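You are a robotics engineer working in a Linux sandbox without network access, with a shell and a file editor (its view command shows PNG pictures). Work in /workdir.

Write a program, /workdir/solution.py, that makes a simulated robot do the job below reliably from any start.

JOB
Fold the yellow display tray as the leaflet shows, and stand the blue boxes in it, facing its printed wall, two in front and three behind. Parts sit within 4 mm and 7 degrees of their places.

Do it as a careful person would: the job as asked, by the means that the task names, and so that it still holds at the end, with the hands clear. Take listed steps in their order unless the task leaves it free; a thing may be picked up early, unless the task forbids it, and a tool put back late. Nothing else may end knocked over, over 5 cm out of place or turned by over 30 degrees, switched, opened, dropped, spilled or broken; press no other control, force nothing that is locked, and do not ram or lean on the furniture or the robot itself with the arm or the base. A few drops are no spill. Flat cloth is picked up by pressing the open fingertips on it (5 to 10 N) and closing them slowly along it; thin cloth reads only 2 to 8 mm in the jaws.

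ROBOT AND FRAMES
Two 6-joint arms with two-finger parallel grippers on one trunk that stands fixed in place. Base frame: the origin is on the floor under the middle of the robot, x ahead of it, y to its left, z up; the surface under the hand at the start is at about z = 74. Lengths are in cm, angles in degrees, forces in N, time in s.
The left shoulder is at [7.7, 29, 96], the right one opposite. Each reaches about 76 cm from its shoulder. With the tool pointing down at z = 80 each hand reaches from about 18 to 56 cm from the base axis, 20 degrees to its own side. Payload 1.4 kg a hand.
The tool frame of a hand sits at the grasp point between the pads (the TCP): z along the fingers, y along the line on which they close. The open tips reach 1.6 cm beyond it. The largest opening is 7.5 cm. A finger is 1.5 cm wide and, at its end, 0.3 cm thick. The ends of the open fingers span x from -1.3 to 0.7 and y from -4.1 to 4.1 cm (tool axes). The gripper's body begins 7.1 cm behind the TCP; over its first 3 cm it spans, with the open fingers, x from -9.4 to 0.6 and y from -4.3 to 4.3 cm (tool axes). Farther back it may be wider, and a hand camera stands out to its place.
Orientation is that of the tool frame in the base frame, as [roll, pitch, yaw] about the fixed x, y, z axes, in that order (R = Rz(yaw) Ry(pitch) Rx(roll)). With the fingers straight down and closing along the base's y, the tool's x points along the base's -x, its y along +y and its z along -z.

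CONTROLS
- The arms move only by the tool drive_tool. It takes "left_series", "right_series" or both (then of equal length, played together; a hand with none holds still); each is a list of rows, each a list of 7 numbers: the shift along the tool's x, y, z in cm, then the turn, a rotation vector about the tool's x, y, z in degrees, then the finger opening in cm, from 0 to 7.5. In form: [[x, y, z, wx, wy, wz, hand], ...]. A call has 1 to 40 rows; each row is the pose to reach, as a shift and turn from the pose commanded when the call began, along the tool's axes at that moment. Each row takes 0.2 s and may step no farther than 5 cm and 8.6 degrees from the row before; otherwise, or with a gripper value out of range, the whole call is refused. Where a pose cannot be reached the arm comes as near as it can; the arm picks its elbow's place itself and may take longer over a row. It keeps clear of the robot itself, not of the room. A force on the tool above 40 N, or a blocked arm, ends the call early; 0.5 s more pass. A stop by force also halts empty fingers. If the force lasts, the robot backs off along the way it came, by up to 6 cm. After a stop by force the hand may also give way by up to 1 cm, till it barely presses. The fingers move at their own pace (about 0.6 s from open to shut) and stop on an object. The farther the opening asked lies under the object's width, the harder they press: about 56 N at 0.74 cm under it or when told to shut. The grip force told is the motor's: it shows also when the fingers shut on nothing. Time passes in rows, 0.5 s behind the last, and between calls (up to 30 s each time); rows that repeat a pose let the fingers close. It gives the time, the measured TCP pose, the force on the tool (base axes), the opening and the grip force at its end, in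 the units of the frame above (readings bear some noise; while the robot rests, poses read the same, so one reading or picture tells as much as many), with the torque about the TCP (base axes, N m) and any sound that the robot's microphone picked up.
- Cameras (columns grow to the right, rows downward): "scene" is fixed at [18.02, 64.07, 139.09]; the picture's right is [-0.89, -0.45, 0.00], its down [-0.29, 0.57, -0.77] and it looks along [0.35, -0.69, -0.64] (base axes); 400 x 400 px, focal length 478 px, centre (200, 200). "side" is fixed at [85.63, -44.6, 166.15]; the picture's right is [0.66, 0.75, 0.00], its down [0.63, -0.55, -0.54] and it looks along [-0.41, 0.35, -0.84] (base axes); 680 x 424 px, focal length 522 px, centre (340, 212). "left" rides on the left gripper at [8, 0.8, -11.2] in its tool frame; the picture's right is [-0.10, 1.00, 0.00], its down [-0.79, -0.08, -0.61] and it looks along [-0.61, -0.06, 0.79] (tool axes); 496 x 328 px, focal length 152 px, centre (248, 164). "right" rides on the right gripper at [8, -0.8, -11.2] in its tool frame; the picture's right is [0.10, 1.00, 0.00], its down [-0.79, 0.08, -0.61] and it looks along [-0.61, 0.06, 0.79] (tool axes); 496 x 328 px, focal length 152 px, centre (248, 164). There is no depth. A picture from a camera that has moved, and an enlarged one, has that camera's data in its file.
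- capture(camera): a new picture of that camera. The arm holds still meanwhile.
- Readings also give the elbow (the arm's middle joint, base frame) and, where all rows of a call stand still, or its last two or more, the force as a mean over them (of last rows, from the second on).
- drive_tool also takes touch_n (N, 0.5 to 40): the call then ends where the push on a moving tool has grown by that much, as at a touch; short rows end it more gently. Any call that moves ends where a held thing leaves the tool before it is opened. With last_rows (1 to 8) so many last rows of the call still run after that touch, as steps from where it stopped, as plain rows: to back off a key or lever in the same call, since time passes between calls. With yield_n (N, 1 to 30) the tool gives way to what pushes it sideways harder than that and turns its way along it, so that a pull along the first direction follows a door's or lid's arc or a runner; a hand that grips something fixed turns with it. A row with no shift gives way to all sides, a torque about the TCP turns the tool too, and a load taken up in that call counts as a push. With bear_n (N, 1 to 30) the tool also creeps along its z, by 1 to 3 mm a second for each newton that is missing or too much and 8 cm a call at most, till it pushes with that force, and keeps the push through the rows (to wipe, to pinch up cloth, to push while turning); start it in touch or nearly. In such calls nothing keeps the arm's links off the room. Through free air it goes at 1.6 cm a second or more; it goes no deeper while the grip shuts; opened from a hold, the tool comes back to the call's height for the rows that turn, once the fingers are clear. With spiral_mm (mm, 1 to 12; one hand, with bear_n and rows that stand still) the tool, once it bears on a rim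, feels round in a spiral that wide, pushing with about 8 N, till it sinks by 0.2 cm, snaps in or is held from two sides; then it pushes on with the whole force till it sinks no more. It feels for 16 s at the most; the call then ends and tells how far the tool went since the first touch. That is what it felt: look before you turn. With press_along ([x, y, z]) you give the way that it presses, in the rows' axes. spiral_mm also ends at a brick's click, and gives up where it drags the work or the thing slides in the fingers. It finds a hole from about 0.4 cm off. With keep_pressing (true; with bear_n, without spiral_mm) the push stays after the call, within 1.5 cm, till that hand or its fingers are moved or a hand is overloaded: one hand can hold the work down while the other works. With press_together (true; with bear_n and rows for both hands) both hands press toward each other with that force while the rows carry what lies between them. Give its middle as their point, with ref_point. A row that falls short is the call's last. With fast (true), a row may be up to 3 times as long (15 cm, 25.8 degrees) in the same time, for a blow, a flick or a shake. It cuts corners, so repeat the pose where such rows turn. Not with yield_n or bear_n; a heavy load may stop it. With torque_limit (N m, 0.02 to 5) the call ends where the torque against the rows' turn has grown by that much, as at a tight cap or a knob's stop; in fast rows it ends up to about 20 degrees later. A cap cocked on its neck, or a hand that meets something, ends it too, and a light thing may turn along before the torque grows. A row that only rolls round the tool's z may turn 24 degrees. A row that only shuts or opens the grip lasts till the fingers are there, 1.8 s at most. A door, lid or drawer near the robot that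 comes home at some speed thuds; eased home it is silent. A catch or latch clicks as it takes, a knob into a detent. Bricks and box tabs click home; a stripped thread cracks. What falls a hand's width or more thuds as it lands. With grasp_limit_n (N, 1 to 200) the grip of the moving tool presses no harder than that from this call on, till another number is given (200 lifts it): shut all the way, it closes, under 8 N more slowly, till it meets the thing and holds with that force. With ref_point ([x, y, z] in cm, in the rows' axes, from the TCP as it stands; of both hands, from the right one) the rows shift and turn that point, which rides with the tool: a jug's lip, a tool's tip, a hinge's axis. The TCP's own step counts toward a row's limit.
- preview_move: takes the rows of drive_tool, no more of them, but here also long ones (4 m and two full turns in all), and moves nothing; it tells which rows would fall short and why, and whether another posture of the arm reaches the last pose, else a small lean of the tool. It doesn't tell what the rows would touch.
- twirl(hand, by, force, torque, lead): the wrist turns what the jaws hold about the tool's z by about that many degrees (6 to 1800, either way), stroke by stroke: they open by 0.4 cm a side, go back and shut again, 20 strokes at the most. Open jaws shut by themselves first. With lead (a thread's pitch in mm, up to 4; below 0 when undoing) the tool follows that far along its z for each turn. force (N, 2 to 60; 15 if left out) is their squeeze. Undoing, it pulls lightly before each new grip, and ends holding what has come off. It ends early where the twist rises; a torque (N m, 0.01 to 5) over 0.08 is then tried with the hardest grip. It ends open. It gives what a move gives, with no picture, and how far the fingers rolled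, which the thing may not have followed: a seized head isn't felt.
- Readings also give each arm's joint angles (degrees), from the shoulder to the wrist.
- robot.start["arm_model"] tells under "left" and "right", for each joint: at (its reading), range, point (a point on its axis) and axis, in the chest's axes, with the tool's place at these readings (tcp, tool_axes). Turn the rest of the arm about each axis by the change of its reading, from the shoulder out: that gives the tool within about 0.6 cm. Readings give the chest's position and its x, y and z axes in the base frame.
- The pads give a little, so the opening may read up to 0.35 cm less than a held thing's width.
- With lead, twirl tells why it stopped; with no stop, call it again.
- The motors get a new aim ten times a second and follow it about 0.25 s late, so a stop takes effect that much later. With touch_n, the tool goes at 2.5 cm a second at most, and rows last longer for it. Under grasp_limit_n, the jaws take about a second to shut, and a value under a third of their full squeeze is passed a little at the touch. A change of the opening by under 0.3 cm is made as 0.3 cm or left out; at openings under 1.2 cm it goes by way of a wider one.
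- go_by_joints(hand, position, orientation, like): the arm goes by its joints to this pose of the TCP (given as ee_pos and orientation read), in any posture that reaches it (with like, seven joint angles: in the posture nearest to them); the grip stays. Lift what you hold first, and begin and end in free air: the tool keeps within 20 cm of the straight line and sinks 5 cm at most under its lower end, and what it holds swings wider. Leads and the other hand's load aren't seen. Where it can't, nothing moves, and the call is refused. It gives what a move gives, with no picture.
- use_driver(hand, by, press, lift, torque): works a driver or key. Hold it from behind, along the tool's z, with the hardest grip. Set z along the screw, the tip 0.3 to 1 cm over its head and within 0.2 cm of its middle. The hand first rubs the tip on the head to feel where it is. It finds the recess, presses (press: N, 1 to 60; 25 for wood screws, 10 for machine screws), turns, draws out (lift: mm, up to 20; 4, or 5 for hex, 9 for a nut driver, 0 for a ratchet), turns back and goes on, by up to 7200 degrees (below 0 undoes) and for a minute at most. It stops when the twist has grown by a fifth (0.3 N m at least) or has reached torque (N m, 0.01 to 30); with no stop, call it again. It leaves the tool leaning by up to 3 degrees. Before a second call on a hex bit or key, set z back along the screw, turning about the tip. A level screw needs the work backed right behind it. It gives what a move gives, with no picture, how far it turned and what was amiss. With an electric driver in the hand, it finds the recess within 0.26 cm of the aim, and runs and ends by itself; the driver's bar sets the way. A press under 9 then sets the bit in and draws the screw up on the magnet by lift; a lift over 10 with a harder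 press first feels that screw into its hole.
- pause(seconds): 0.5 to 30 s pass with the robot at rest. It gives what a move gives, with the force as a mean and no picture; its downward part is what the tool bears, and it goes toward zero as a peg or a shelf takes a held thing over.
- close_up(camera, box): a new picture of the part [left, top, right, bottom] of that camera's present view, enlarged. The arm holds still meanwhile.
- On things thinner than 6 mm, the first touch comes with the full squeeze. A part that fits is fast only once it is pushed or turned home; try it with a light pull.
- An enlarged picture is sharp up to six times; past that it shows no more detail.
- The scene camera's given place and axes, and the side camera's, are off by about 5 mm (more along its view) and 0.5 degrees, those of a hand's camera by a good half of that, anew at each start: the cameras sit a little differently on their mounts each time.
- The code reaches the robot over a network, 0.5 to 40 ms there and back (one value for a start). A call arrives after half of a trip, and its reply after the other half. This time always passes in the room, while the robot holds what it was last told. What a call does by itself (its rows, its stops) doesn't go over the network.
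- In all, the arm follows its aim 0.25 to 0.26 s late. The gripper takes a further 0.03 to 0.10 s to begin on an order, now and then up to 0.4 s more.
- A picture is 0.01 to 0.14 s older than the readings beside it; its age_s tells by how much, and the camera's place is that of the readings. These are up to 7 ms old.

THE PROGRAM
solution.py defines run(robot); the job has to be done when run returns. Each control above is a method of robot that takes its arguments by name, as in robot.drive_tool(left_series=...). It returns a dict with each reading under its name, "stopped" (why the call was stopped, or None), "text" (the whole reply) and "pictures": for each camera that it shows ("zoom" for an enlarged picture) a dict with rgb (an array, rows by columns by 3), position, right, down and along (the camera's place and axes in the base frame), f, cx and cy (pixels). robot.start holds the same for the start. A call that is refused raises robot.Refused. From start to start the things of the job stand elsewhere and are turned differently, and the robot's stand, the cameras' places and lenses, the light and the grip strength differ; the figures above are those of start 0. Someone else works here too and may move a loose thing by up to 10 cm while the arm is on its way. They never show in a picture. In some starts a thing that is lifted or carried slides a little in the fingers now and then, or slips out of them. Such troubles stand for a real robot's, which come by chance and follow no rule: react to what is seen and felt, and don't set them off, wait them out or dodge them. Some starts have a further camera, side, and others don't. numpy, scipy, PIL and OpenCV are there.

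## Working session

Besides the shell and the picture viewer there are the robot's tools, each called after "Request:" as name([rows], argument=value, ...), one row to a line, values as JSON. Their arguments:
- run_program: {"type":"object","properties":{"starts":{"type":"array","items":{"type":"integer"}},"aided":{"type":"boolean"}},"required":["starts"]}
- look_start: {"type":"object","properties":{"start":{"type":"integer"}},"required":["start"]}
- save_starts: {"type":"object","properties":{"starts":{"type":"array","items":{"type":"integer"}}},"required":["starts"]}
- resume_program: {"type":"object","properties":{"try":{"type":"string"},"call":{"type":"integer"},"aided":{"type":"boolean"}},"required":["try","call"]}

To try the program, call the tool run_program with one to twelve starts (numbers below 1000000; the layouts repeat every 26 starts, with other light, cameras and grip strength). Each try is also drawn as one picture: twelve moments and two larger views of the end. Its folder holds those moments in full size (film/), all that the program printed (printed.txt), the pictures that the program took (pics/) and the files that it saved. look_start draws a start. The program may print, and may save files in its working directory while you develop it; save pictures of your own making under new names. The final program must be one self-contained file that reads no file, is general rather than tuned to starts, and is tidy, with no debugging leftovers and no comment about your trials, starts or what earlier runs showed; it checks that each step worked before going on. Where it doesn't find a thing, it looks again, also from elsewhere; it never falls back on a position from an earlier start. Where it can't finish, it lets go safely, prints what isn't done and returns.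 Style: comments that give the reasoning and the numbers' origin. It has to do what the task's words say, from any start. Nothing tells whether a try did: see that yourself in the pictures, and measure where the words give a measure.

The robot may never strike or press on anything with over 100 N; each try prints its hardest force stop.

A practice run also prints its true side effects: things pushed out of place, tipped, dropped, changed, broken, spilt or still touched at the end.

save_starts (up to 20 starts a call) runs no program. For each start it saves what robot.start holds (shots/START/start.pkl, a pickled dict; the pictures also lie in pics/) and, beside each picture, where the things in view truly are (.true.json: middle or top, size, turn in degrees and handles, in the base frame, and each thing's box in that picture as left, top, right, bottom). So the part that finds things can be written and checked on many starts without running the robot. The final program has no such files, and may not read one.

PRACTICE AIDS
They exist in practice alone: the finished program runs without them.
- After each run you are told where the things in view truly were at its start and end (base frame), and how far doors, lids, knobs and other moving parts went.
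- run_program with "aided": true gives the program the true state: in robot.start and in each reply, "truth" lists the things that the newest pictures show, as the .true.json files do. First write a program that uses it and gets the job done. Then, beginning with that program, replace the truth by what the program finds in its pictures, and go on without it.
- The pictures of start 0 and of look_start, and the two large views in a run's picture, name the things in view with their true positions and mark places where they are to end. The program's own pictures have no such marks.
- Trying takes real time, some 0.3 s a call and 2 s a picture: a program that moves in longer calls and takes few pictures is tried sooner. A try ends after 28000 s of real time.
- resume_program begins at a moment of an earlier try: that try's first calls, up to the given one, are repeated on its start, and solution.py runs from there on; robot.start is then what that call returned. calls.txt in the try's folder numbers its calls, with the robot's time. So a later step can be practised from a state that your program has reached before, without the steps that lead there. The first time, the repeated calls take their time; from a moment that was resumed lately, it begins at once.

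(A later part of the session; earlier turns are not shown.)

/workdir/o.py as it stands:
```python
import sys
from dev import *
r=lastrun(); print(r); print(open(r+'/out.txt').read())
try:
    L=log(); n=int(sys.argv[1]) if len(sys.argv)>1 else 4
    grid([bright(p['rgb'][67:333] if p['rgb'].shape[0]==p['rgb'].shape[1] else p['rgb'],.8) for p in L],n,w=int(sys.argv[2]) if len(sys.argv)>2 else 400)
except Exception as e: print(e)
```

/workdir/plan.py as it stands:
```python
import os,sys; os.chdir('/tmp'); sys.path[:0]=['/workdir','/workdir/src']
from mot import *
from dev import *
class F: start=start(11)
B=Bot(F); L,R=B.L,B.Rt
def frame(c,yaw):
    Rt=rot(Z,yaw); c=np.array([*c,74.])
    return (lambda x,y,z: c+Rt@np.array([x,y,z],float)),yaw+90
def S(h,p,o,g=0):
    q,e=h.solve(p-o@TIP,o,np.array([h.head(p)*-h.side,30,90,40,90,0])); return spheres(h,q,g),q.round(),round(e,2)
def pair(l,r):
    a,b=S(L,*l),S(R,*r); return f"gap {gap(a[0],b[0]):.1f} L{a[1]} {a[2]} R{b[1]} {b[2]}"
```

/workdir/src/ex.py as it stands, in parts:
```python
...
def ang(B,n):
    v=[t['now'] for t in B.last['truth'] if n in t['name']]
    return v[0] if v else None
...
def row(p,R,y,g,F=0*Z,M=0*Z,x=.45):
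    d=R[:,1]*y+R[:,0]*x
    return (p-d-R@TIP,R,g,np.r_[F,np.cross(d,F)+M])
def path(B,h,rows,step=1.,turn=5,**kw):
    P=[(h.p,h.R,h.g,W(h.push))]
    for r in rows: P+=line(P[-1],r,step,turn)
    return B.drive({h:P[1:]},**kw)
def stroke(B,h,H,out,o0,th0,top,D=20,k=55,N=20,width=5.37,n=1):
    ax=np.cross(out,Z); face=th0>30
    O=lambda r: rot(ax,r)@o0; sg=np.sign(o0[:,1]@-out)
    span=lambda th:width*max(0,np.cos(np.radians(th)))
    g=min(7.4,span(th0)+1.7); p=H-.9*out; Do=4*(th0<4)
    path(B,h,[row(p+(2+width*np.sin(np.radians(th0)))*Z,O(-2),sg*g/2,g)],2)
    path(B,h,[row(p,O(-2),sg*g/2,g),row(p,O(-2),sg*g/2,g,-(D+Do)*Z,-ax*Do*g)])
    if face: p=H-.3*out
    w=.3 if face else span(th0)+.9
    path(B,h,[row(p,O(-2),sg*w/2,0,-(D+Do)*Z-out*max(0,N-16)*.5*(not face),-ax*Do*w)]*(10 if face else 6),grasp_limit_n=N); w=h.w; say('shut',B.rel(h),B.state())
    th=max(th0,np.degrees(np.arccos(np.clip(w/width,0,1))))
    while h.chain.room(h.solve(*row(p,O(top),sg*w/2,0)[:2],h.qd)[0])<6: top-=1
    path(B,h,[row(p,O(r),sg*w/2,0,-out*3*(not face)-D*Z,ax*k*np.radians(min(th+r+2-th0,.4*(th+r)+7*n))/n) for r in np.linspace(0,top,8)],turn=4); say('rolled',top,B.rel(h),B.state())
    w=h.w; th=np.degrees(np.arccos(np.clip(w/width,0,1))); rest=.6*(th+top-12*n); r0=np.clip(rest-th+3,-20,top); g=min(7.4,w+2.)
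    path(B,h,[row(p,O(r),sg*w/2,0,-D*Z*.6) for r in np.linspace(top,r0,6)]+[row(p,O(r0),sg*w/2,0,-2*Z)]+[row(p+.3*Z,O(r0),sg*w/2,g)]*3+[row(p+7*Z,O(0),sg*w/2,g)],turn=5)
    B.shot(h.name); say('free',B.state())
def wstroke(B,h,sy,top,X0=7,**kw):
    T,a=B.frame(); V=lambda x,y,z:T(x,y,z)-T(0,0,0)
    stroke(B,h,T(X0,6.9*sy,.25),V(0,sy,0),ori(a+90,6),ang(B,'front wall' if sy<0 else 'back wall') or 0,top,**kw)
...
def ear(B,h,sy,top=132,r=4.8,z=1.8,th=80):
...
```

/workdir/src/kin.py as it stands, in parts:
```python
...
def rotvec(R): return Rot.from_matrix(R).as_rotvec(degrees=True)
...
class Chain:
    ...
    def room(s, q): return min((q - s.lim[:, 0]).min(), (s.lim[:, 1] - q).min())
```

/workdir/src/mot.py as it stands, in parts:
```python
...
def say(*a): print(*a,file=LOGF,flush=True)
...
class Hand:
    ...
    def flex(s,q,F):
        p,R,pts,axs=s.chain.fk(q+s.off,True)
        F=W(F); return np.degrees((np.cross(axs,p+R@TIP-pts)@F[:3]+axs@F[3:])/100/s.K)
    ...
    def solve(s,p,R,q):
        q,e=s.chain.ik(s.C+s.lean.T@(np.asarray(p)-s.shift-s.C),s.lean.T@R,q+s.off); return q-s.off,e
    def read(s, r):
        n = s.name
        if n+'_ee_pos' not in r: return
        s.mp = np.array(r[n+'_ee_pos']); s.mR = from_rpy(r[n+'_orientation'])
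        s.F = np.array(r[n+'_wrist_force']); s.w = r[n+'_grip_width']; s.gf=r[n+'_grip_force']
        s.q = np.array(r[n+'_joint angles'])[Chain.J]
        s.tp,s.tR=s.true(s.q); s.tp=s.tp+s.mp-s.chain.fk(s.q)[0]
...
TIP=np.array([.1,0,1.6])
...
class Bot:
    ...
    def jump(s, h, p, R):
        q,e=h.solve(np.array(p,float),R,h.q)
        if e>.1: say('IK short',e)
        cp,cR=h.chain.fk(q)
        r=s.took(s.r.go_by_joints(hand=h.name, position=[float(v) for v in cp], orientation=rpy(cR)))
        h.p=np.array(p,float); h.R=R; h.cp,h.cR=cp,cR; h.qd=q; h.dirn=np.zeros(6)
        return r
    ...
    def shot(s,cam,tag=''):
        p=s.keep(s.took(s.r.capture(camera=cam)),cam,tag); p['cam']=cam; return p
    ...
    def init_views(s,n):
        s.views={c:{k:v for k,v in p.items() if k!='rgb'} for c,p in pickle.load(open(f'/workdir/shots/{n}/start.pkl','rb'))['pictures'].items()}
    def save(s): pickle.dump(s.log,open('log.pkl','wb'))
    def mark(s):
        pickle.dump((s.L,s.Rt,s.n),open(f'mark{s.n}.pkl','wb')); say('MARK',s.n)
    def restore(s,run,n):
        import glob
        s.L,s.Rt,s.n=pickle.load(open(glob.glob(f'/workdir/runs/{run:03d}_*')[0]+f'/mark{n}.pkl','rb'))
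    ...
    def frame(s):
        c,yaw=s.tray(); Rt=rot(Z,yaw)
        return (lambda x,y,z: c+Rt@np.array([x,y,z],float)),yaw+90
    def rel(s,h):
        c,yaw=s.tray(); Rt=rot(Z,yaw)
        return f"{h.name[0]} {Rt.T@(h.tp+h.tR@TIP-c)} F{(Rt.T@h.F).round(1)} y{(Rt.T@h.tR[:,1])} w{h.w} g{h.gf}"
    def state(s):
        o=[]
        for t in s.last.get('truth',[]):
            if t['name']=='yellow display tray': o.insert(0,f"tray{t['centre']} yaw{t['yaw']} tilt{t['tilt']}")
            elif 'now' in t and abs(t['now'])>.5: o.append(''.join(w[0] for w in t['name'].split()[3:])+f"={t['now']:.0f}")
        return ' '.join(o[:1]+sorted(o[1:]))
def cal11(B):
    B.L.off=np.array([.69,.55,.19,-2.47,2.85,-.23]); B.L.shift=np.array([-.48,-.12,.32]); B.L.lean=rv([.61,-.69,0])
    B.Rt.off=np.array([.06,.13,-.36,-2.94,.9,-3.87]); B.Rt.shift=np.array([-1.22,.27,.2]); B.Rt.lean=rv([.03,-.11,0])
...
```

Request:
resume_program(try="033_start11", call=82, aided=true)

```text
start 11: the program crashed; ended at 293 s after 46 calls; force stops 1, the hardest at 60 N; side effects: offer tray is still touched; offer tray back is still touched; picture: runs/036_start11/film.png
truly, at the start (base frame, cm): yellow display tray middle [47.2, -6.9, 74.1], turned -91.0 degrees; cistern block box middle [40.4, 20.1, 78.1], turned -107.0 degrees; cistern block box middle [49.7, 25.2, 78.1], turned -81.0 degrees; cistern block box middle [28.3, -24.8, 78.1], turned -69.0 degrees; cistern block box middle [41.0, -40.0, 78.1], turned -106.0 degrees; cistern block box middle [57.0, -37.3, 78.1], turned -111.0 degrees; yellow display tray left front ear middle [38.1, 7.4, 74.1], turned to 0.0 degrees (shut 90.0, open 0.0); yellow display tray left outer wall middle [47.6, 7.1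, 74.1], turned to 0.0 degrees (shut 90.0, open 0.0); yellow display tray left wall top middle [47.6, 10.1, 74.1], turned to 0.0 degrees (shut 90.0, open 0.0); yellow display tray front wall middle [37.7, -6.7, 74.1], turned to 0.0 degrees (shut 90.0, open 0.0); yellow display tray left inner wall middle [47.7, 13.0, 74.1], turned to 0.0 degrees (shut 90.0, open 0.0); yellow display tray left back ear middle [57.0, 6.9, 74.1], turned to 0.0 degrees (shut 90.0, open 0.0); yellow display tray back wall middle [56.8, -7.1, 74.1], turned to 0.0 degrees (shut 90.0, open 0.0); yellow display tray right front ear middle [37.5, -20.8, 74.1], turned to 0.0 degrees (shut 90.0, open 0.0); yellow display tray right outer wall middle [46.9, -20.9, 74.1], turned to 0.0 degrees (shut 90.0, open 0.0); yellow display tray right wall top middle [46.8, -23.9, 74.1], turned to 0.0 degrees (shut 90.0, open 0.0)
truly, at the end (base frame, cm): yellow display tray middle [41.5, -3.0, 74.4], turned -85.0 degrees; cistern block box middle [57.7, 17.1, 78.1], turned -90.0 degrees; cistern block box middle [50.2, 25.6, 78.1], turned -81.0 degrees; cistern block box middle [51.5, -29.1, 78.1], turned -91.0 degrees; cistern block box middle [59.6, -26.9, 78.1], turned -90.0 degrees; cistern block box middle [57.0, -37.3, 78.1], turned -111.0 degrees; yellow display tray left outer wall middle [40.2, 10.9, 74.4], turned to 0.1 degrees (shut 90.0, open 0.0); yellow display tray back wall middle [46.4, -2.6, 76.6], turned to 132.8 degrees (shut 90.0, open 0.0); yellow display tray left wall top middle [39.9, 13.9, 74.4], turned to 0.2 degrees (shut 90.0, open 0.0); yellow display tray left back ear middle [45.3, 11.5, 76.5], turned to -0.3 degrees (shut 90.0, open 0.0); yellow display tray left front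 ear middle [32.3, 10.3, 76.5], turned to -0.7 degrees (shut 90.0, open 0.0); yellow display tray right back ear middle [47.9, -16.6, 76.5], turned to -0.5 degrees (shut 90.0, open 0.0); yellow display tray right outer wall middle [42.7, -17.0, 74.4], turned to 0.4 degrees (shut 90.0, open 0.0); yellow display tray left inner wall middle [39.6, 16.7, 75.3], turned to 19.7 degrees (shut 90.0, open 0.0); yellow display tray front wall middle [33.6, -3.7, 76.6], turned to 69.6 degrees (shut 90.0, open 0.0); yellow display tray right wall top middle [43.0, -19.9, 74.4], turned to 0.1 degrees (shut 90.0, open 0.0)
truly, parts that move: yellow display tray left front ear turns from 90 (shut) to 0 (open) degrees: 0 at the start, -0.7 to 0.1 on the way, -0.7 at the end; yellow display tray left outer wall turns from 90 (shut) to 0 (open) degrees: 0 at the start, -0.1 to 0.9 on the way, 0.1 at the end; yellow display tray left wall top turns from 90 (shut) to 0 (open) degrees: 0 at the start, 0 to 6.7 on the way, 0.2 at the end; yellow display tray front wall turns from 90 (shut) to 0 (open) degrees: 0 at the start, 0 to 127.1 on the way, 69.6 at the end; yellow display tray left inner wall turns from 90 (shut) to 0 (open) degrees: 0 at the start, 0 to 49.9 on the way, 19.7 at the end; yellow display tray left back ear turns from 90 (shut) to 0 (open) degrees: 0 at the start, -0.3 to 1.2 on the way, -0.3 at the end; yellow display tray back wall turns from 90 (shut) to 0 (open) degrees: 0 at the start, 0 to 132.8 on the way, 132.8 at the end; yellow display tray right front ear turns from 90 (shut) to 0 (open) degrees: 0 at the start, 0 to 0 on the way, 0 at the end
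Traceback (most recent call last):
  File "solution.py", line 8, in run
    wstroke(B,R,sy,28,N=12); wstroke(B,R,sy,52,N=22); wstroke(B,R,sy,58,N=40); B.mark()
                                                      ~~~~~~~^^^^^^^^^^^^^^^^
  File "/workdir/src/ex.py", line 54, in wstroke
    stroke(B,h,T(X0,6.9*sy,.25),V(0,sy,0),ori(a+90,6),ang(B,'front wall' if sy<0 else 'back wall') or 0,top,**kw)
    ~~~~~~^^^^^^^^^^^^^^^^^^^^^^^^^^^^^^^^^^^^^^^^^^^^^^^^^^^^^^^^^^^^^^^^^^^^^^^^^^^^^^^^^^^^^^^^^^^^^^^^^^^^^^^
  File "/workdir/src/ex.py", line 48, in stroke
    path(B,h,[row(p,O(r),sg*w/2,0,-out*3*(not face)-D*Z,ax*k*np.radians(min(th+r+2-th0,.4*(th+r)+7*n))/n) for r in np.linspace(0,top,8)],turn=4); say('rolled',top,B.rel(h),B.state())
    ~~~~^^^^^^^^^^^^^^^^^^^^^^^^^^^^^^^^^^^^^^^^^^^^^^^^^^^^^^^^^^^^^^^^^^^^^^^^^^^^^^^^^^^^^^^^^^^^^^^^^^^^^^^^^^^^^^^^^^^^^^^^^^^^^^^^^^^^^^^^
  File "/workdir/src/ex.py", line 35, in path
    return B.drive({h:P[1:]},**kw)
           ~~~~~~~^^^^^^^^^^^^^^^^
  File "/workdir/src/mot.py", line 89, in drive
    s.save(); raise RuntimeError('short')
              ^^^^^^^^^^^^^^^^^^^^^^^^^^^
RuntimeError: short
```

```bash
cd /workdir; python3 o.py 4 400 | cut -c1-190
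```

```text
/workdir/runs/036_start11
shut l [-19.31   0.26  -0.07] F[-1.6  0.5 25. ] y[-1.    0.   -0.02] w6.59 g6.9 tray[39.3, -2.1, 74.2] yaw-97.0 tilt0 riw=20
rolled 50 l [-18.32   0.13   1.99] F[-7.5 -3.4 18. ] y[-0.64 -0.    0.77] w5.03 g7.3 tray[39.2, -2.3, 74.2] yaw-97.0 tilt0 liw=50 lwt=7 riw=20
free tray[39.1, -2.7, 74.2] yaw-96.0 tilt0 liw=20 riw=20
shut r [ 7.   -9.26  0.1 ] F[ 0.7 -1.7 24.6] y[ 0.   -1.   -0.03] w5.77 g13.7 tray[39.1, -2.8, 74.1] yaw-96.0 tilt0 liw=20
rolled 28 r [ 6.81 -8.6   1.59] F[ 1.7 -5.8 20.7] y[ 0.01 -0.88  0.47] w5.48 g7.9 tray[39.1, -2.8, 74.1] yaw-96.0 tilt0 fw=34 liw=20
free tray[39.2, -2.8, 74.1] yaw-96.0 tilt0 fw=10 liw=20
shut r [ 6.73 -9.1   0.14] F[ 1.5 -4.6 20.8] y[ 0.   -1.   -0.03] w5.7 g19.3 tray[39.1, -2.9, 74.1] yaw-96.0 tilt0 fw=10 liw=20
rolled 39 r [ 6.63 -8.53  1.92] F[-0.2 -5.1 19.6] y[ 0.01 -0.77  0.64] w4.81 g20.3 tray[39.1, -2.9, 74.1] yaw-96.0 tilt0 fw=53 liw=20
free tray[39.1, -2.9, 74.1] yaw-96.0 tilt0 fw=26 liw=20
shut r [ 6.64 -9.01  0.99] F[  2.6 -16.   28.5] y[ 0.01 -1.   -0.03] w3.03 g35.9 tray[39.1, -2.9, 74.1] yaw-96.0 tilt0 fw=38 liw=20
STOP stopped in row 18 (right hand): the held thing left the tool; the commanded pose is now the measured one
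TXT stopped in row 18 (right hand): the held thing left the tool; the commanded pose is now the measured one
rolled 39 r [ 6.65 -6.23  0.49] F[ 4.3 -6.2 20.5] y[ 0.01 -0.8   0.6 ] w0.22 g51.2 tray[39.1, -2.9, 74.2] yaw-96.0 tilt0 fw=127 lbe=1 lfe=-1 liw=20 low=1
free tray[39.8, -3.0, 74.2] yaw-92.0 tilt0 fw=70 lbe=1 lfe=-1 liw=20 low=1
MARK 112
shut r [5.91 9.24 0.1 ] F[ 1.  -0.1 23.7] y[ 0.02 -1.    0.03] w5.7 g14.1 tray[39.8, -3.0, 74.2] yaw-92.0 tilt0 bw=1 fw=70 lbe=1 lfe=-1 liw=20 low=1
rolled 28 r [6.34 8.72 1.3 ] F[-0.1  4.3 19.2] y[ 0.01 -0.87 -0.49] w4.88 g7.5 tray[39.8, -3.0, 74.1] yaw-92.0 tilt0 bw=32 fw=70 lbe=1 lfe=-1 liw=20 low=1
free tray[41.3, -3.4, 74.1] yaw-87.0 tilt0 bw=9 fw=70 lbe=1 lfe=-1 liw=20
shut r [5.92 9.53 0.16] F[ 0.5  1.4 19.2] y[ 0.01 -1.    0.02] w5.07 g18.6 tray[41.2, -3.4, 74.2] yaw-87.0 tilt0 bw=10 fw=70 lbe=1 lfe=-1 liw=20
rolled 52 r [6.42 7.96 1.85] F[-0.  -0.9 23.3] y[ 0.01 -0.6  -0.8 ] w4.81 g18.2 tray[41.2, -3.4, 74.2] yaw-87.0 tilt0 bw=66 fw=70 lbe=1 lfe=-1 liw=20
free tray[41.2, -3.4, 74.1] yaw-87.0 tilt0 bw=33 fw=70 lbe=1 lfe=-1 liw=20
shut r [5.83 6.97 0.21] F[-0.2  2.7 20.1] y[ 0.   -1.    0.03] w0.22 g41.3 tray[41.3, -3.4, 74.1] yaw-87.0 tilt0 bw=87 fw=70 lbe=1 lfe=-1 liw=20
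STOP stopped in row 21 (right hand): the force on the tool passed its limit at 60 N (the readings are from after the stop); the commanded pose is now the measured one
TXT stops so far: 1, the hardest at 60 N
TXT stopped in row 21 (right hand): the force on the tool passed its limit at 60 N (the readings are from after the stop); the commanded pose is now the measured one
```

```bash
cd /workdir
python3 - <<'E'
s=open('src/ex.py').read()
a=s.index('    path(B,h,[row(p,O(r),sg*w/2,0,-D*Z*.6)'); b=s.index("    B.shot(h.name); say('free'")
s=s[:a]+'''    p=h.tp+h.tR@(TIP+[.45,sg*w/2,0]); p[2]=H[2]
    path(B,h,[row(p,O(r),sg*w/2,0,-D*Z*.7) for r in np.linspace(top,r0,6)[1:]]+[row(p,O(r0),sg*g/2,g,-D*Z*.7)]*3,turn=5)
    p=h.tp+h.tR@(TIP+[.45,sg*h.w/2,0]); p[2]=H[2]
    path(B,h,[row(p,O(r0),sg*g/2,g),row(p+1*Z,O(r0),sg*g/2,g),row(p+7*Z,O(0),sg*g/2,g)],2)
'''+s[b:]
s+='''def close(B,h,Y0=0,tilt=5):
    T,a=B.frame(); V=lambda x,y,z:T(x,y,z)-T(0,0,0); sx=-h.side; o0=ori(a,tilt); sg=np.sign(o0[:,1]@V(-sx,0,0))
    def at(u,z,ro,g,fu=0,fz=0,m=0): return row(T(sx*(11.3+u),Y0,z),rot(V(0,1,0),sx*ro)@o0,sg*g/2,g,V(sx*fu,0,fz),V(0,-sx*m,0),x=0)
    return at
'''
open('src/ex.py','w').write(s)
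E
cat > solution.py <<'E'
import sys; sys.path.insert(0,'/workdir/src')
from ex import *
def run(robot):
    B=Bot(robot); B.init_views(11); B.restore(36,112); L,R=B.L,B.Rt
    B.jump(R,R.p,R.R)
    wstroke(B,R,1,28,N=12); wstroke(B,R,1,52,N=22); wstroke(B,R,1,47,N=40); B.mark()
    ear(B,R,-1); ear(B,R,1,th=88); B.mark()
    B.save()
E
```

```text
(no output)
```

Request:
resume_program(try="036_start11", call=112, aided=true)

```text
start 11: the program crashed; ended at 278 s after 13 calls; force stops 1, the hardest at 40 N; side effects: offer tray is still touched; offer tray back is still touched; picture: runs/037_start11/film.png
truly, at the start (base frame, cm): yellow display tray middle [47.2, -6.9, 74.1], turned -91.0 degrees; cistern block box middle [40.4, 20.1, 78.1], turned -107.0 degrees; cistern block box middle [49.7, 25.2, 78.1], turned -81.0 degrees; cistern block box middle [28.3, -24.8, 78.1], turned -69.0 degrees; cistern block box middle [41.0, -40.0, 78.1], turned -106.0 degrees; cistern block box middle [57.0, -37.3, 78.1], turned -111.0 degrees; yellow display tray left front ear middle [38.1, 7.4, 74.1], turned to 0.0 degrees (shut 90.0, open 0.0); yellow display tray left outer wall middle [47.6, 7.1, 74.1], turned to 0.0 degrees (shut 90.0, open 0.0); yellow display tray left wall top middle [47.6, 10.1, 74.1], turned to 0.0 degrees (shut 90.0, open 0.0); yellow display tray front wall middle [37.7, -6.7, 74.1], turned to 0.0 degrees (shut 90.0, open 0.0); yellow display tray left inner wall middle [47.7, 13.0, 74.1], turned to 0.0 degrees (shut 90.0, open 0.0); yellow display tray left back ear middle [57.0, 6.9, 74.1], turned to 0.0 degrees (shut 90.0, open 0.0); yellow display tray back wall middle [56.8, -7.1, 74.1], turned to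 0.0 degrees (shut 90.0, open 0.0); yellow display tray right front ear middle [37.5, -20.8, 74.1], turned to 0.0 degrees (shut 90.0, open 0.0); yellow display tray right outer wall middle [46.9, -20.9, 74.1], turned to 0.0 degrees (shut 90.0, open 0.0); yellow display tray right wall top middle [46.8, -23.9, 74.1], turned to 0.0 degrees (shut 90.0, open 0.0)
truly, at the end (base frame, cm): yellow display tray middle [39.6, -3.0, 74.1], turned -93.0 degrees; cistern block box middle [57.7, 17.1, 78.1], turned -90.0 degrees; cistern block box middle [50.2, 25.6, 78.1], turned -81.0 degrees; cistern block box middle [51.5, -29.1, 78.1], turned -91.0 degrees; cistern block box middle [59.6, -26.9, 78.1], turned -90.0 degrees; cistern block box middle [57.0, -37.3, 78.1], turned -111.0 degrees; yellow display tray left outer wall middle [40.3, 11.0, 74.2], turned to 0.6 degrees (shut 90.0, open 0.0); yellow display tray back wall middle [48.8, -3.5, 75.4], turned to 27.7 degrees (shut 90.0, open 0.0); yellow display tray left wall top middle [40.4, 14.0, 74.2], turned to 0.2 degrees (shut 90.0, open 0.0); yellow display tray right back ear middle [48.0, -17.5, 75.3], turned to 0.0 degrees (shut 90.0, open 0.0); yellow display tray left front ear middle [32.5, 11.5, 76.5], turned to -0.7 degrees (shut 90.0, open 0.0); yellow display tray left inner wall middle [40.6, 16.7, 75.1], turned to 19.7 degrees (shut 90.0, open 0.0); yellow display tray left back ear middle [49.4, 10.6, 75.4], turned to 1.1 degrees (shut 90.0, open 0.0); yellow display tray right outer wall middle [38.8, -17.0, 74.2], turned to 0.1 degrees (shut 90.0, open 0.0); yellow display tray front wall middle [31.7, -2.6, 76.7], turned to 70.0 degrees (shut 90.0, open 0.0); yellow display tray right wall top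 middle [38.7, -20.0, 74.2], turned to 0.2 degrees (shut 90.0, open 0.0)
truly, parts that move: yellow display tray left front ear turns from 90 (shut) to 0 (open) degrees: 0 at the start, -0.7 to 0.1 on the way, -0.7 at the end; yellow display tray left outer wall turns from 90 (shut) to 0 (open) degrees: 0 at the start, -0.1 to 0.9 on the way, 0.6 at the end; yellow display tray left wall top turns from 90 (shut) to 0 (open) degrees: 0 at the start, 0 to 6.7 on the way, 0.2 at the end; yellow display tray front wall turns from 90 (shut) to 0 (open) degrees: 0 at the start, 0 to 127.1 on the way, 70 at the end; yellow display tray left inner wall turns from 90 (shut) to 0 (open) degrees: 0 at the start, 0 to 49.9 on the way, 19.7 at the end; yellow display tray left back ear turns from 90 (shut) to 0 (open) degrees: 0 at the start, 0 to 1.2 on the way, 1.1 at the end; yellow display tray back wall turns from 90 (shut) to 0 (open) degrees: 0 at the start, 0 to 75.9 on the way, 27.7 at the end; yellow display tray right front ear turns from 90 (shut) to 0 (open) degrees: 0 at the start, 0 to 0 on the way, 0 at the end
Traceback (most recent call last):
  File "solution.py", line 6, in run
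    wstroke(B,R,1,28,N=12); wstroke(B,R,1,52,N=22); wstroke(B,R,1,47,N=40); B.mark()
                            ~~~~~~~^^^^^^^^^^^^^^^
  File "/workdir/src/ex.py", line 57, in wstroke
    stroke(B,h,T(X0,6.9*sy,.25),V(0,sy,0),ori(a+90,6),ang(B,'front wall' if sy<0 else 'back wall') or 0,top,**kw)
    ~~~~~~^^^^^^^^^^^^^^^^^^^^^^^^^^^^^^^^^^^^^^^^^^^^^^^^^^^^^^^^^^^^^^^^^^^^^^^^^^^^^^^^^^^^^^^^^^^^^^^^^^^^^^^
  File "/workdir/src/ex.py", line 51, in stroke
    path(B,h,[row(p,O(r),sg*w/2,0,-D*Z*.7) for r in np.linspace(top,r0,6)[1:]]+[row(p,O(r0),sg*g/2,g,-D*Z*.7)]*3,turn=5)
    ~~~~^^^^^^^^^^^^^^^^^^^^^^^^^^^^^^^^^^^^^^^^^^^^^^^^^^^^^^^^^^^^^^^^^^^^^^^^^^^^^^^^^^^^^^^^^^^^^^^^^^^^^^^^^^^^^^^^
  File "/workdir/src/ex.py", line 35, in path
    return B.drive({h:P[1:]},**kw)
           ~~~~~~~^^^^^^^^^^^^^^^^
  File "/workdir/src/mot.py", line 89, in drive
    s.save(); raise RuntimeError('short')
              ^^^^^^^^^^^^^^^^^^^^^^^^^^^
RuntimeError: short
```

```bash
cd /workdir; python3 o.py 4 400 | cut -c1-190
```

```text
/workdir/runs/037_start11
shut r [6.41 8.92 0.08] F[ 2.7 -0.6 22.7] y[ 0.01 -1.    0.04] w6.33 g14.3 tray[39.8, -3.0, 74.1] yaw-92.0 tilt0 bw=1 fw=70 lbe=1 lfe=-1 liw=20 low=1
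rolled 28 r [6.81 8.1  1.4 ] F[ 0.1  4.4 20. ] y[ 0.   -0.9  -0.45] w5.88 g7.7 tray[39.8, -3.0, 74.1] yaw-92.0 tilt0 bw=36 fw=70 lbe=1 lfe=-1 liw=20 low=1
free tray[39.7, -3.0, 74.1] yaw-93.0 tilt0 bw=14 fw=70 lbe=1 lfe=-1 liw=20 low=1
shut r [6.34 9.38 0.18] F[-1.2  6.1 18. ] y[-0.   -1.    0.02] w4.96 g19.9 tray[39.6, -3.0, 74.2] yaw-93.0 tilt0 bw=16 fw=70 lbe=1 lfe=-1 liw=20 low=1
rolled 52 r [6.77 7.86 2.48] F[ 0.9  4.9 23. ] y[-0.01 -0.6  -0.8 ] w3.81 g13.4 tray[39.5, -3.0, 74.1] yaw-93.0 tilt0 bw=76 fw=70 lbe=1 lfe=-1 liw=20 low=1
STOP stopped in row 14 (right hand): the force on the tool passed its limit at 40 N (the readings are from after the stop); the commanded pose is now the measured one
TXT stops so far: 1, the hardest at 40 N
TXT stopped in row 14 (right hand): the force on the tool passed its limit at 40 N (the readings are from after the stop); the commanded pose is now the measured one
```

```bash
cd /workdir; python3 - <<'E'
s=open('src/ex.py').read()
a=s.index('    w=h.w; th=np.degrees(np.arccos(np.clip(w/width,0,1))); rest='); b=s.index("    B.shot(h.name); say('free'")
s=s[:a]+'''    w=h.w; g=min(7.4,w+2.5); r0=top*.5 if w>1.5 else 0
    p=h.tp+h.tR@(TIP+[.45,sg*w/2,0]); p[2]=H[2]
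    path(B,h,[row(p,O(top+(r0-top)*t),sg*(w+(g-w)*t)/2,w+(g-w)*t,-D*Z*.6) for t in np.linspace(0,1,6)[1:]],turn=7)
    p=h.tp+h.tR@(TIP+[.45,sg*h.w/2,0]); p[2]=H[2]
    path(B,h,[row(p,O(r0),sg*g/2,g),row(p+1*Z,O(r0),sg*g/2,g),row(p+7*Z,O(0),sg*g/2,g)],2)
'''+s[b:]
open('src/ex.py','w').write(s)
E
```

```text
(no output)
```

Request:
resume_program(try="036_start11", call=112, aided=true)

```text
start 11: the program crashed; ended at 291 s after 19 calls; force stops 0; side effects: offer tray is still touched; offer tray back is still touched; picture: runs/038_start11/film.png
truly, at the start (base frame, cm): yellow display tray middle [47.2, -6.9, 74.1], turned -91.0 degrees; cistern block box middle [40.4, 20.1, 78.1], turned -107.0 degrees; cistern block box middle [49.7, 25.2, 78.1], turned -81.0 degrees; cistern block box middle [28.3, -24.8, 78.1], turned -69.0 degrees; cistern block box middle [41.0, -40.0, 78.1], turned -106.0 degrees; cistern block box middle [57.0, -37.3, 78.1], turned -111.0 degrees; yellow display tray left front ear middle [38.1, 7.4, 74.1], turned to 0.0 degrees (shut 90.0, open 0.0); yellow display tray left outer wall middle [47.6, 7.1, 74.1], turned to 0.0 degrees (shut 90.0, open 0.0); yellow display tray left wall top middle [47.6, 10.1, 74.1], turned to 0.0 degrees (shut 90.0, open 0.0); yellow display tray front wall middle [37.7, -6.7, 74.1], turned to 0.0 degrees (shut 90.0, open 0.0); yellow display tray left inner wall middle [47.7, 13.0, 74.1], turned to 0.0 degrees (shut 90.0, open 0.0); yellow display tray left back ear middle [57.0, 6.9, 74.1], turned to 0.0 degrees (shut 90.0, open 0.0); yellow display tray back wall middle [56.8, -7.1, 74.1], turned to 0.0 degrees (shut 90.0, open 0.0); yellow display tray right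 front ear middle [37.5, -20.8, 74.1], turned to 0.0 degrees (shut 90.0, open 0.0); yellow display tray right outer wall middle [46.9, -20.9, 74.1], turned to 0.0 degrees (shut 90.0, open 0.0); yellow display tray right wall top middle [46.8, -23.9, 74.1], turned to 0.0 degrees (shut 90.0, open 0.0)
truly, at the end (base frame, cm): yellow display tray middle [39.0, -2.8, 74.4], turned -92.0 degrees; cistern block box middle [57.7, 17.1, 78.1], turned -90.0 degrees; cistern block box middle [50.2, 25.6, 78.1], turned -81.0 degrees; cistern block box middle [51.5, -29.1, 78.1], turned -91.0 degrees; cistern block box middle [59.6, -26.9, 78.1], turned -90.0 degrees; cistern block box middle [57.0, -37.3, 78.1], turned -111.0 degrees; yellow display tray left outer wall middle [39.4, 11.2, 74.5], turned to 0.5 degrees (shut 90.0, open 0.0); yellow display tray back wall middle [44.6, -2.9, 77.1], turned to 116.4 degrees (shut 90.0, open 0.0); yellow display tray left back ear middle [45.0, 11.1, 76.9], turned to 1.0 degrees (shut 90.0, open 0.0); yellow display tray left wall top middle [39.5, 14.2, 74.5], turned to 0.3 degrees (shut 90.0, open 0.0); yellow display tray right back ear middle [44.2, -17.0, 76.9], turned to 0.0 degrees (shut 90.0, open 0.0); yellow display tray left front ear middle [31.5, 11.5, 76.5], turned to -0.7 degrees (shut 90.0, open 0.0); yellow display tray right outer wall middle [38.6, -16.7, 74.5], turned to 0.9 degrees (shut 90.0, open 0.0); yellow display tray left inner wall middle [39.5, 17.0, 75.4], turned to 19.7 degrees (shut 90.0, open 0.0); yellow display tray front wall middle [31.0, -2.5, 76.6], turned to 69.6 degrees (shut 90.0, open 0.0); yellow display tray right wall top middle [38.5, -19.7, 74.5], turned to 0.2 degrees (shut 90.0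, open 0.0)
truly, parts that move: yellow display tray left front ear turns from 90 (shut) to 0 (open) degrees: 0 at the start, -0.7 to 0 on the way, -0.7 at the end; yellow display tray left outer wall turns from 90 (shut) to 0 (open) degrees: 0 at the start, 0 to 0.9 on the way, 0.5 at the end; yellow display tray left wall top turns from 90 (shut) to 0 (open) degrees: 0 at the start, 0 to 0.3 on the way, 0.3 at the end; yellow display tray front wall turns from 90 (shut) to 0 (open) degrees: 0 at the start, 0 to 70.3 on the way, 69.6 at the end; yellow display tray left inner wall turns from 90 (shut) to 0 (open) degrees: 0 at the start, 0 to 19.7 on the way, 19.7 at the end; yellow display tray left back ear turns from 90 (shut) to 0 (open) degrees: 0 at the start, 0 to 1.2 on the way, 1 at the end; yellow display tray back wall turns from 90 (shut) to 0 (open) degrees: 0 at the start, 0 to 116.4 on the way, 116.4 at the end; yellow display tray right front ear turns from 90 (shut) to 0 (open) degrees: 0 at the start, 0 to 0 on the way, 0 at the end
Traceback (most recent call last):
  File "solution.py", line 6, in run
    wstroke(B,R,1,28,N=12); wstroke(B,R,1,52,N=22); wstroke(B,R,1,47,N=40); B.mark()
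                                                    ~~~~~~~^^^^^^^^^^^^^^^
  File "/workdir/src/ex.py", line 57, in wstroke
    stroke(B,h,T(X0,6.9*sy,.25),V(0,sy,0),ori(a+90,6),ang(B,'front wall' if sy<0 else 'back wall') or 0,top,**kw)
    ~~~~~~^^^^^^^^^^^^^^^^^^^^^^^^^^^^^^^^^^^^^^^^^^^^^^^^^^^^^^^^^^^^^^^^^^^^^^^^^^^^^^^^^^^^^^^^^^^^^^^^^^^^^^^
  File "/workdir/src/ex.py", line 48, in stroke
    path(B,h,[row(p,O(r),sg*w/2,0,-out*3*(not face)-D*Z,ax*k*np.radians(min(th+r+2-th0,.4*(th+r)+7*n))/n) for r in np.linspace(0,top,8)],turn=4); say('rolled',top,B.rel(h),B.state())
    ~~~~^^^^^^^^^^^^^^^^^^^^^^^^^^^^^^^^^^^^^^^^^^^^^^^^^^^^^^^^^^^^^^^^^^^^^^^^^^^^^^^^^^^^^^^^^^^^^^^^^^^^^^^^^^^^^^^^^^^^^^^^^^^^^^^^^^^^^^^^
  File "/workdir/src/ex.py", line 35, in path
    return B.drive({h:P[1:]},**kw)
           ~~~~~~~^^^^^^^^^^^^^^^^
  File "/workdir/src/mot.py", line 89, in drive
    s.save(); raise RuntimeError('short')
              ^^^^^^^^^^^^^^^^^^^^^^^^^^^
RuntimeError: short
```

```bash
cd /workdir; python3 o.py 4 400 | cut -c1-190
```

```text
/workdir/runs/038_start11
shut r [6.41 8.89 0.07] F[-0.1  1.8 24.4] y[ 0.   -1.    0.04] w6.36 g14.0 tray[39.8, -3.0, 74.1] yaw-92.0 tilt0 fw=70 lbe=1 lfe=-1 liw=20 low=1
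rolled 28 r [6.78 8.1  1.38] F[ 0.6  4.6 19.2] y[ 0.01 -0.89 -0.45] w5.88 g7.5 tray[39.8, -3.0, 74.1] yaw-92.0 tilt0 bw=36 fw=70 lbe=1 lfe=-1 liw=20 low=1
free tray[39.8, -3.0, 74.1] yaw-92.0 tilt0 bw=13 fw=70 lbe=1 lfe=-1 liw=20 low=1
shut r [6.22 9.38 0.15] F[ 2.8 -1.7 18.8] y[ 0.01 -1.    0.03] w5.0 g13.3 tray[39.7, -3.0, 74.2] yaw-93.0 tilt0 bw=15 fw=70 lbe=1 lfe=-1 liw=20 low=1
rolled 52 r [6.62 7.89 2.44] F[ 2.6  0.7 23.4] y[ 0.  -0.6 -0.8] w3.89 g15.3 tray[39.7, -3.0, 74.2] yaw-93.0 tilt0 bw=74 fw=70 lbe=1 lfe=-1 liw=20 low=1
free tray[39.4, -2.9, 74.1] yaw-93.0 tilt0 bw=34 fw=70 lbe=1 lfe=-1 liw=20 low=1
shut r [6.44 6.81 0.24] F[ 0.3  3.  18.6] y[-0.01 -1.    0.04] w0.22 g43.7 tray[39.3, -2.9, 74.1] yaw-93.0 tilt0 bw=87 fw=70 lbe=1 lfe=-1 liw=20
STOP stopped in row 16 (right hand): the arm was blocked; the commanded pose is now the measured one
TXT stops so far: 1
TXT stopped in row 16 (right hand): the arm was blocked; the commanded pose is now the measured one
```

```bash
cd /workdir; ls runs/038_start11/film | tail -4; python3 -c "
from PIL import Image
i=Image.open('runs/038_start11/film.png'); print(i.size); w,h=i.size; i.crop((0,int(h*.6),w,h)).save('pics/m.png')"
```

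```text
08_291s.png
09_291s.png
10_291s.png
11_291s.png
(1280, 1000)
```

View /workdir/pics/m.png

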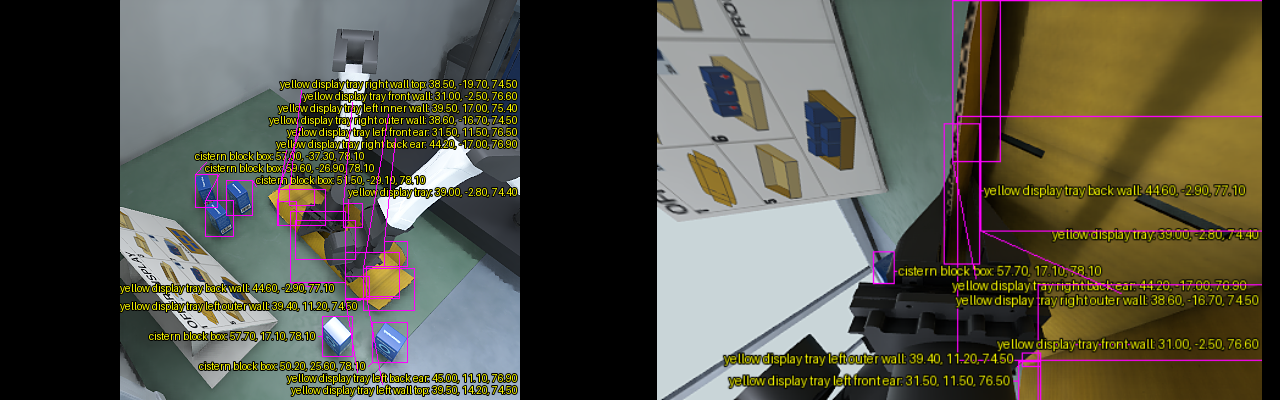

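```bash
cd /workdir; cat > /tmp/t.py <<'E'
exec(open('/workdir/plan.py').read())
from ex import row
cal11(B)
def case(name,c,yaw,sy,r,w,D,Fin,M,tilt=6,X0=7):
    T,a=frame(c,yaw); V=lambda x,y,z:T(x,y,z)-T(0,0,0); out=V(0,sy,0); ax=np.cross(out,Z); o0=ori(a+90,tilt); sg=np.sign(o0[:,1]@-out)
    p,O,g,F=row(T(X0,6.6*sy,.25),rot(ax,r)@o0,sg*w/2,0,-Fin*out-D*Z,ax*M)
    q,e=R.solve(p,O,R.q); d=R.flex(q,F); a,b=R.chain.fk(q),R.chain.fk(q+d)
    print(name,q.round(),d.round(1),'dp',(b[0]-a[0]).round(1),round(np.linalg.norm(b[0]-a[0]),1),'dR',round(np.linalg.norm(rotvec(b[1]@a[1].T)),1))
case('ok edge52',(39.7,-3),-93,1,52,5,20,3,35)
case('ok face39 front',(39.1,-2.9),-96,-1,39,3,20,3,43)
case('ok edge39 front',(39.1,-2.9),-96,-1,39,5.7,20,3,26)
case('blocked face34',(39.3,-2.9),-93,1,34,.2,20,0,53)
case('ok face34',(41.3,-3.4),-87,1,34,.2,20,0,53)
case('force face52',(41.3,-3.4),-87,1,52,.2,20,0,60)
case('ok23 face52',(42.8,-8),-99,1,52,3,18,0,62,0,6)
case('blocked24?',(42,-8),-97,1,40,.3,18,0,62,30,6)
E
python3 /tmp/t.py
```

```text
ok edge52 [ 39.  43. 125. -31. 116. -58.] [ 0.5  6.2  3.9 15.8 -8.5  4.6] dp [-9.7 -4.7 -9. ] 14.0 dR 26.0
ok face39 front [ 31.  63.  69.  80.  62. -55.] [ -0.5   4.4   0.8 -17.1   4.2  -3.9] dp [ 4.2  0.5 -6.9] 8.1 dR 14.4
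ok edge39 front [ 31.  60.  74.  79.  61. -54.] [ -0.5   4.3   0.8 -16.9   4.4  -3.9] dp [ 4.3  0.6 -6.8] 8.0 dR 14.4
blocked face34 [ 37.  41. 116.  -4. 105. -52.] [ 0.   5.8  3.3  8.8 -7.1  2.8] dp [-7.9 -3.4 -6.3] 10.7 dR 18.9
ok face34 [ 34.  43. 112.  -4. 100. -60.] [ 0.   6.1  3.6 10.3 -6.3  2.8] dp [-8.9 -3.7 -7. ] 11.9 dR 20.8
force face52 [ 37.  47. 126. -38. 110. -64.] [ 0.   6.   3.3 15.4 -6.8  4.1] dp [-9.3 -4.7 -8.8] 13.6 dR 24.8
ok23 face52 [ 35.  46. 120. -25. 122. -55.] [ 0.   5.1  2.7  9.  -8.   4. ] dp [-6.4 -2.1 -7.1] 9.8 dR 17.2
blocked24? [ 20.  38. 134. -37.  78. -65.] [ 0.   5.2  3.1 15.4  0.4  1.4] dp [-10.   -3.8  -7.4] 13.0 dR 24.0
```

```bash
cd /workdir
python3 - <<'E'
s=open('src/ex.py').read()
s=s.replace("-out*3*(not face)-D*Z,ax*k","(-out*3*(not face)-D*Z)*np.interp(r+th,[15,45],[1,.4]),ax*k")
s=s.replace("w+(g-w)*t,-D*Z*.6)","w+(g-w)*t,-D*Z*.4)")
open('src/ex.py','w').write(s)
E
sed -i 's/^    B.save()/    at=close(B,R); path(B,R,[at(12.5,8,35,0)],2); path(B,R,[at(12.5,.7,35,0)]); B.zoom("right",B.frame()[0](22,0,1),5); B.mark()\n    B.save()/' solution.py
```

```text
(no output)
```

Request:
resume_program(try="036_start11", call=112, aided=true)

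```text
start 11: the program crashed; ended at 293 s after 20 calls; force stops 0; side effects: offer tray is still touched; offer tray back is still touched; offer tray left back ear is still touched; picture: runs/039_start11/film.png
truly, at the start (base frame, cm): yellow display tray middle [47.2, -6.9, 74.1], turned -91.0 degrees; cistern block box middle [40.4, 20.1, 78.1], turned -107.0 degrees; cistern block box middle [49.7, 25.2, 78.1], turned -81.0 degrees; cistern block box middle [28.3, -24.8, 78.1], turned -69.0 degrees; cistern block box middle [41.0, -40.0, 78.1], turned -106.0 degrees; cistern block box middle [57.0, -37.3, 78.1], turned -111.0 degrees; yellow display tray left front ear middle [38.1, 7.4, 74.1], turned to 0.0 degrees (shut 90.0, open 0.0); yellow display tray left outer wall middle [47.6, 7.1, 74.1], turned to 0.0 degrees (shut 90.0, open 0.0); yellow display tray left wall top middle [47.6, 10.1, 74.1], turned to 0.0 degrees (shut 90.0, open 0.0); yellow display tray front wall middle [37.7, -6.7, 74.1], turned to 0.0 degrees (shut 90.0, open 0.0); yellow display tray left inner wall middle [47.7, 13.0, 74.1], turned to 0.0 degrees (shut 90.0, open 0.0); yellow display tray left back ear middle [57.0, 6.9, 74.1], turned to 0.0 degrees (shut 90.0, open 0.0); yellow display tray back wall middle [56.8, -7.1, 74.1], turned to 0.0 degrees (shut 90.0, open 0.0); yellow display tray right front ear middle [37.5, -20.8, 74.1], turned to 0.0 degrees (shut 90.0, open 0.0); yellow display tray right outer wall middle [46.9, -20.9, 74.1], turned to 0.0 degrees (shut 90.0, open 0.0); yellow display tray right wall top middle [46.8, -23.9, 74.1], turned to 0.0 degrees (shut 90.0, open 0.0)
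truly, at the end (base frame, cm): yellow display tray middle [39.3, -2.9, 75.0], turned -94.0 degrees; cistern block box middle [57.7, 17.1, 78.1], turned -90.0 degrees; cistern block box middle [50.2, 25.6, 78.1], turned -81.0 degrees; cistern block box middle [51.5, -29.1, 78.1], turned -91.0 degrees; cistern block box middle [59.6, -26.9, 78.1], turned -90.0 degrees; cistern block box middle [57.0, -37.3, 78.1], turned -111.0 degrees; yellow display tray left outer wall middle [40.4, 11.1, 75.1], turned to 1.4 degrees (shut 90.0, open 0.0); yellow display tray back wall middle [44.6, -3.3, 78.0], turned to 119.1 degrees (shut 90.0, open 0.0); yellow display tray left wall top middle [40.6, 14.1, 75.1], turned to 0.3 degrees (shut 90.0, open 0.0); yellow display tray right back ear middle [43.6, -17.3, 77.9], turned to -0.3 degrees (shut 90.0, open 0.0); yellow display tray left front ear middle [32.4, 11.7, 76.4], turned to -0.7 degrees (shut 90.0, open 0.0); yellow display tray left back ear middle [45.8, 10.7, 77.9], turned to -1.0 degrees (shut 90.0, open 0.0); yellow display tray right outer wall middle [38.3, -16.8, 75.1], turned to 1.1 degrees (shut 90.0, open 0.0); yellow display tray left inner wall middle [40.7, 16.8, 76.1], turned to 19.7 degrees (shut 90.0, open 0.0); yellow display tray front wall middle [31.3, -2.3, 76.5], turned to 69.6 degrees (shut 90.0, open 0.0); yellow display tray right wall top middle [38.1, -19.8, 75.1], turned to 0.1 degrees (shut 90.0, open 0.0)
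truly, parts that move: yellow display tray left front ear turns from 90 (shut) to 0 (open) degrees: 0 at the start, -0.7 to 0 on the way, -0.7 at the end; yellow display tray left outer wall turns from 90 (shut) to 0 (open) degrees: 0 at the start, 0 to 1.4 on the way, 1.4 at the end; yellow display tray left wall top turns from 90 (shut) to 0 (open) degrees: 0 at the start, 0 to 0.3 on the way, 0.3 at the end; yellow display tray front wall turns from 90 (shut) to 0 (open) degrees: 0 at the start, 0 to 70.3 on the way, 69.6 at the end; yellow display tray left inner wall turns from 90 (shut) to 0 (open) degrees: 0 at the start, 0 to 19.7 on the way, 19.7 at the end; yellow display tray left back ear turns from 90 (shut) to 0 (open) degrees: 0 at the start, -1 to 1.2 on the way, -1 at the end; yellow display tray back wall turns from 90 (shut) to 0 (open) degrees: 0 at the start, 0 to 119.1 on the way, 119.1 at the end; yellow display tray right front ear turns from 90 (shut) to 0 (open) degrees: 0 at the start, 0 to 0 on the way, 0 at the end
Traceback (most recent call last):
  File "solution.py", line 6, in run
    wstroke(B,R,1,28,N=12); wstroke(B,R,1,52,N=22); wstroke(B,R,1,47,N=40); B.mark()
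                                                    ~~~~~~~^^^^^^^^^^^^^^^
  File "/workdir/src/ex.py", line 57, in wstroke
    stroke(B,h,T(X0,6.9*sy,.25),V(0,sy,0),ori(a+90,6),ang(B,'front wall' if sy<0 else 'back wall') or 0,top,**kw)
    ~~~~~~^^^^^^^^^^^^^^^^^^^^^^^^^^^^^^^^^^^^^^^^^^^^^^^^^^^^^^^^^^^^^^^^^^^^^^^^^^^^^^^^^^^^^^^^^^^^^^^^^^^^^^^
  File "/workdir/src/ex.py", line 48, in stroke
    path(B,h,[row(p,O(r),sg*w/2,0,(-out*3*(not face)-D*Z)*np.interp(r+th,[15,45],[1,.4]),ax*k*np.radians(min(th+r+2-th0,.4*(th+r)+7*n))/n) for r in np.linspace(0,top,8)],turn=4); say('rolled',top,B.rel(h),B.state())
    ~~~~^^^^^^^^^^^^^^^^^^^^^^^^^^^^^^^^^^^^^^^^^^^^^^^^^^^^^^^^^^^^^^^^^^^^^^^^^^^^^^^^^^^^^^^^^^^^^^^^^^^^^^^^^^^^^^^^^^^^^^^^^^^^^^^^^^^^^^^^^^^^^^^^^^^^^^^^^^^^^^^^^^^^^^^^^
  File "/workdir/src/ex.py", line 35, in path
    return B.drive({h:P[1:]},**kw)
           ~~~~~~~^^^^^^^^^^^^^^^^
  File "/workdir/src/mot.py", line 89, in drive
    s.save(); raise RuntimeError('short')
              ^^^^^^^^^^^^^^^^^^^^^^^^^^^
RuntimeError: short
```

```bash
cd /workdir; python3 o.py 4 400 | cut -c1-190
```

```text
/workdir/runs/039_start11
shut r [6.43 8.92 0.07] F[ 1.9 -1.5 24.2] y[ 0.01 -1.    0.04] w6.33 g13.8 tray[39.8, -3.0, 74.1] yaw-92.0 tilt0 bw=1 fw=70 lbe=1 lfe=-1 liw=20 low=1
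rolled 28 r [6.42 7.94 1.11] F[-0.2  1.7 11. ] y[ 0.02 -0.9  -0.44] w3.63 g0.0 tray[39.7, -3.0, 74.2] yaw-93.0 tilt0 bw=11 fw=70 lbe=1 lfe=-1 liw=20 low=1
free tray[39.6, -3.0, 74.1] yaw-93.0 tilt0 bw=11 fw=70 lbe=1 lfe=-1 liw=20 low=1
shut r [6.44 9.41 0.18] F[-1.7  6.1 18.9] y[-0.   -1.    0.02] w5.0 g18.6 tray[39.5, -3.0, 74.2] yaw-93.0 tilt0 bw=14 fw=70 lbe=1 lfe=-1 liw=20 low=1
rolled 52 r [6.42 8.03 3.53] F[ 1.3 -0.1 13.5] y[-0.02 -0.58 -0.82] w2.74 g15.7 tray[39.5, -3.0, 74.1] yaw-93.0 tilt0 bw=78 fw=70 lbe=1 lfe=-1 liw=20 low=1
free tray[39.3, -2.9, 74.1] yaw-94.0 tilt0 bw=31 fw=70 lbe=1 lfe=-1 liw=20
STOP stopped in row 6 (right hand): the held thing left the tool; the commanded pose is now the measured one
TXT stopped in row 6 (right hand): the held thing left the tool; the commanded pose is now the measured one
shut r [6.44 6.84 0.21] F[-0.4  4.2 19.8] y[-0.   -1.    0.04] w0.22 g46.7 tray[39.2, -2.8, 74.1] yaw-94.0 tilt0 bw=88 fw=70 lbe=1 lfe=-1 liw=20
STOP stopped in row 21 (right hand): the arm was blocked; the commanded pose is now the measured one
TXT stops so far: 1
TXT stopped in row 21 (right hand): the arm was blocked; the commanded pose is now the measured one
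```

```bash
cd /workdir; python3 - <<'E'
s=open('src/ex.py').read()
s=s.replace("np.interp(r+th,[15,45],[1,.4])","np.interp(r+th,[30,60],[1,.7])")
s+='''def over(B,h,sy,top,X0=7,k=55):
    T,a=B.frame(); V=lambda x,y,z:T(x,y,z)-T(0,0,0); H=T(X0,6.9*sy,.125); out=V(0,sy,0); o0=ori(a+90,6)
    th0=ang(B,'front wall' if sy<0 else 'back wall'); ax=np.cross(out,Z); O=lambda r: rot(ax,r)@o0; sg=np.sign(o0[:,1]@-out)
    g=min(7.4,5.37*np.cos(np.radians(th0))+2); p=H-.9*out+.125*Z
    path(B,h,[row(p+7*Z,O(0),sg*g/2,g)],2)
    path(B,h,[row(p,O(0),sg*g/2,g),row(p,O(0),sg*g/2,g,-12*Z)])
    path(B,h,[row(p+.4*out,O(r),sg*w/2,w,-12*Z) for w,r in zip(np.linspace(g-1.5,.6,8),[4,8,10,10,10,8,6,4])]+[row(p+.4*out,O(4),sg*.3,.6,-6*Z)]*2,grasp_limit_n=40); say('shut',B.rel(h),B.state())
    at=lambda r,m=1,g=.6,up=1.3: row(H+rot(ax,r)@Z*up,O(r),0,g,M=ax*m*k*np.radians(.4*(r+88)+7))
    while h.chain.room(h.solve(*at(top)[:2],h.qd)[0])<5: top-=1
    path(B,h,[at(r) for r in np.linspace(4,top,9)],turn=6); say('rolled',top,B.rel(h),B.state())
    path(B,h,[at(r,m) for r,m in zip(np.linspace(top,-8,9),np.linspace(1,0,9))]+[at(-8,0,2.5)]*2+[at(-8,0,2.5,7)],2,turn=8); B.shot(h.name); say('free',B.state())
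'''
open('src/ex.py','w').write(s)
E
sed -i 's/wstroke(B,R,1,47,N=40)/over(B,R,1,55)/' solution.py
```

```text
(no output)
```

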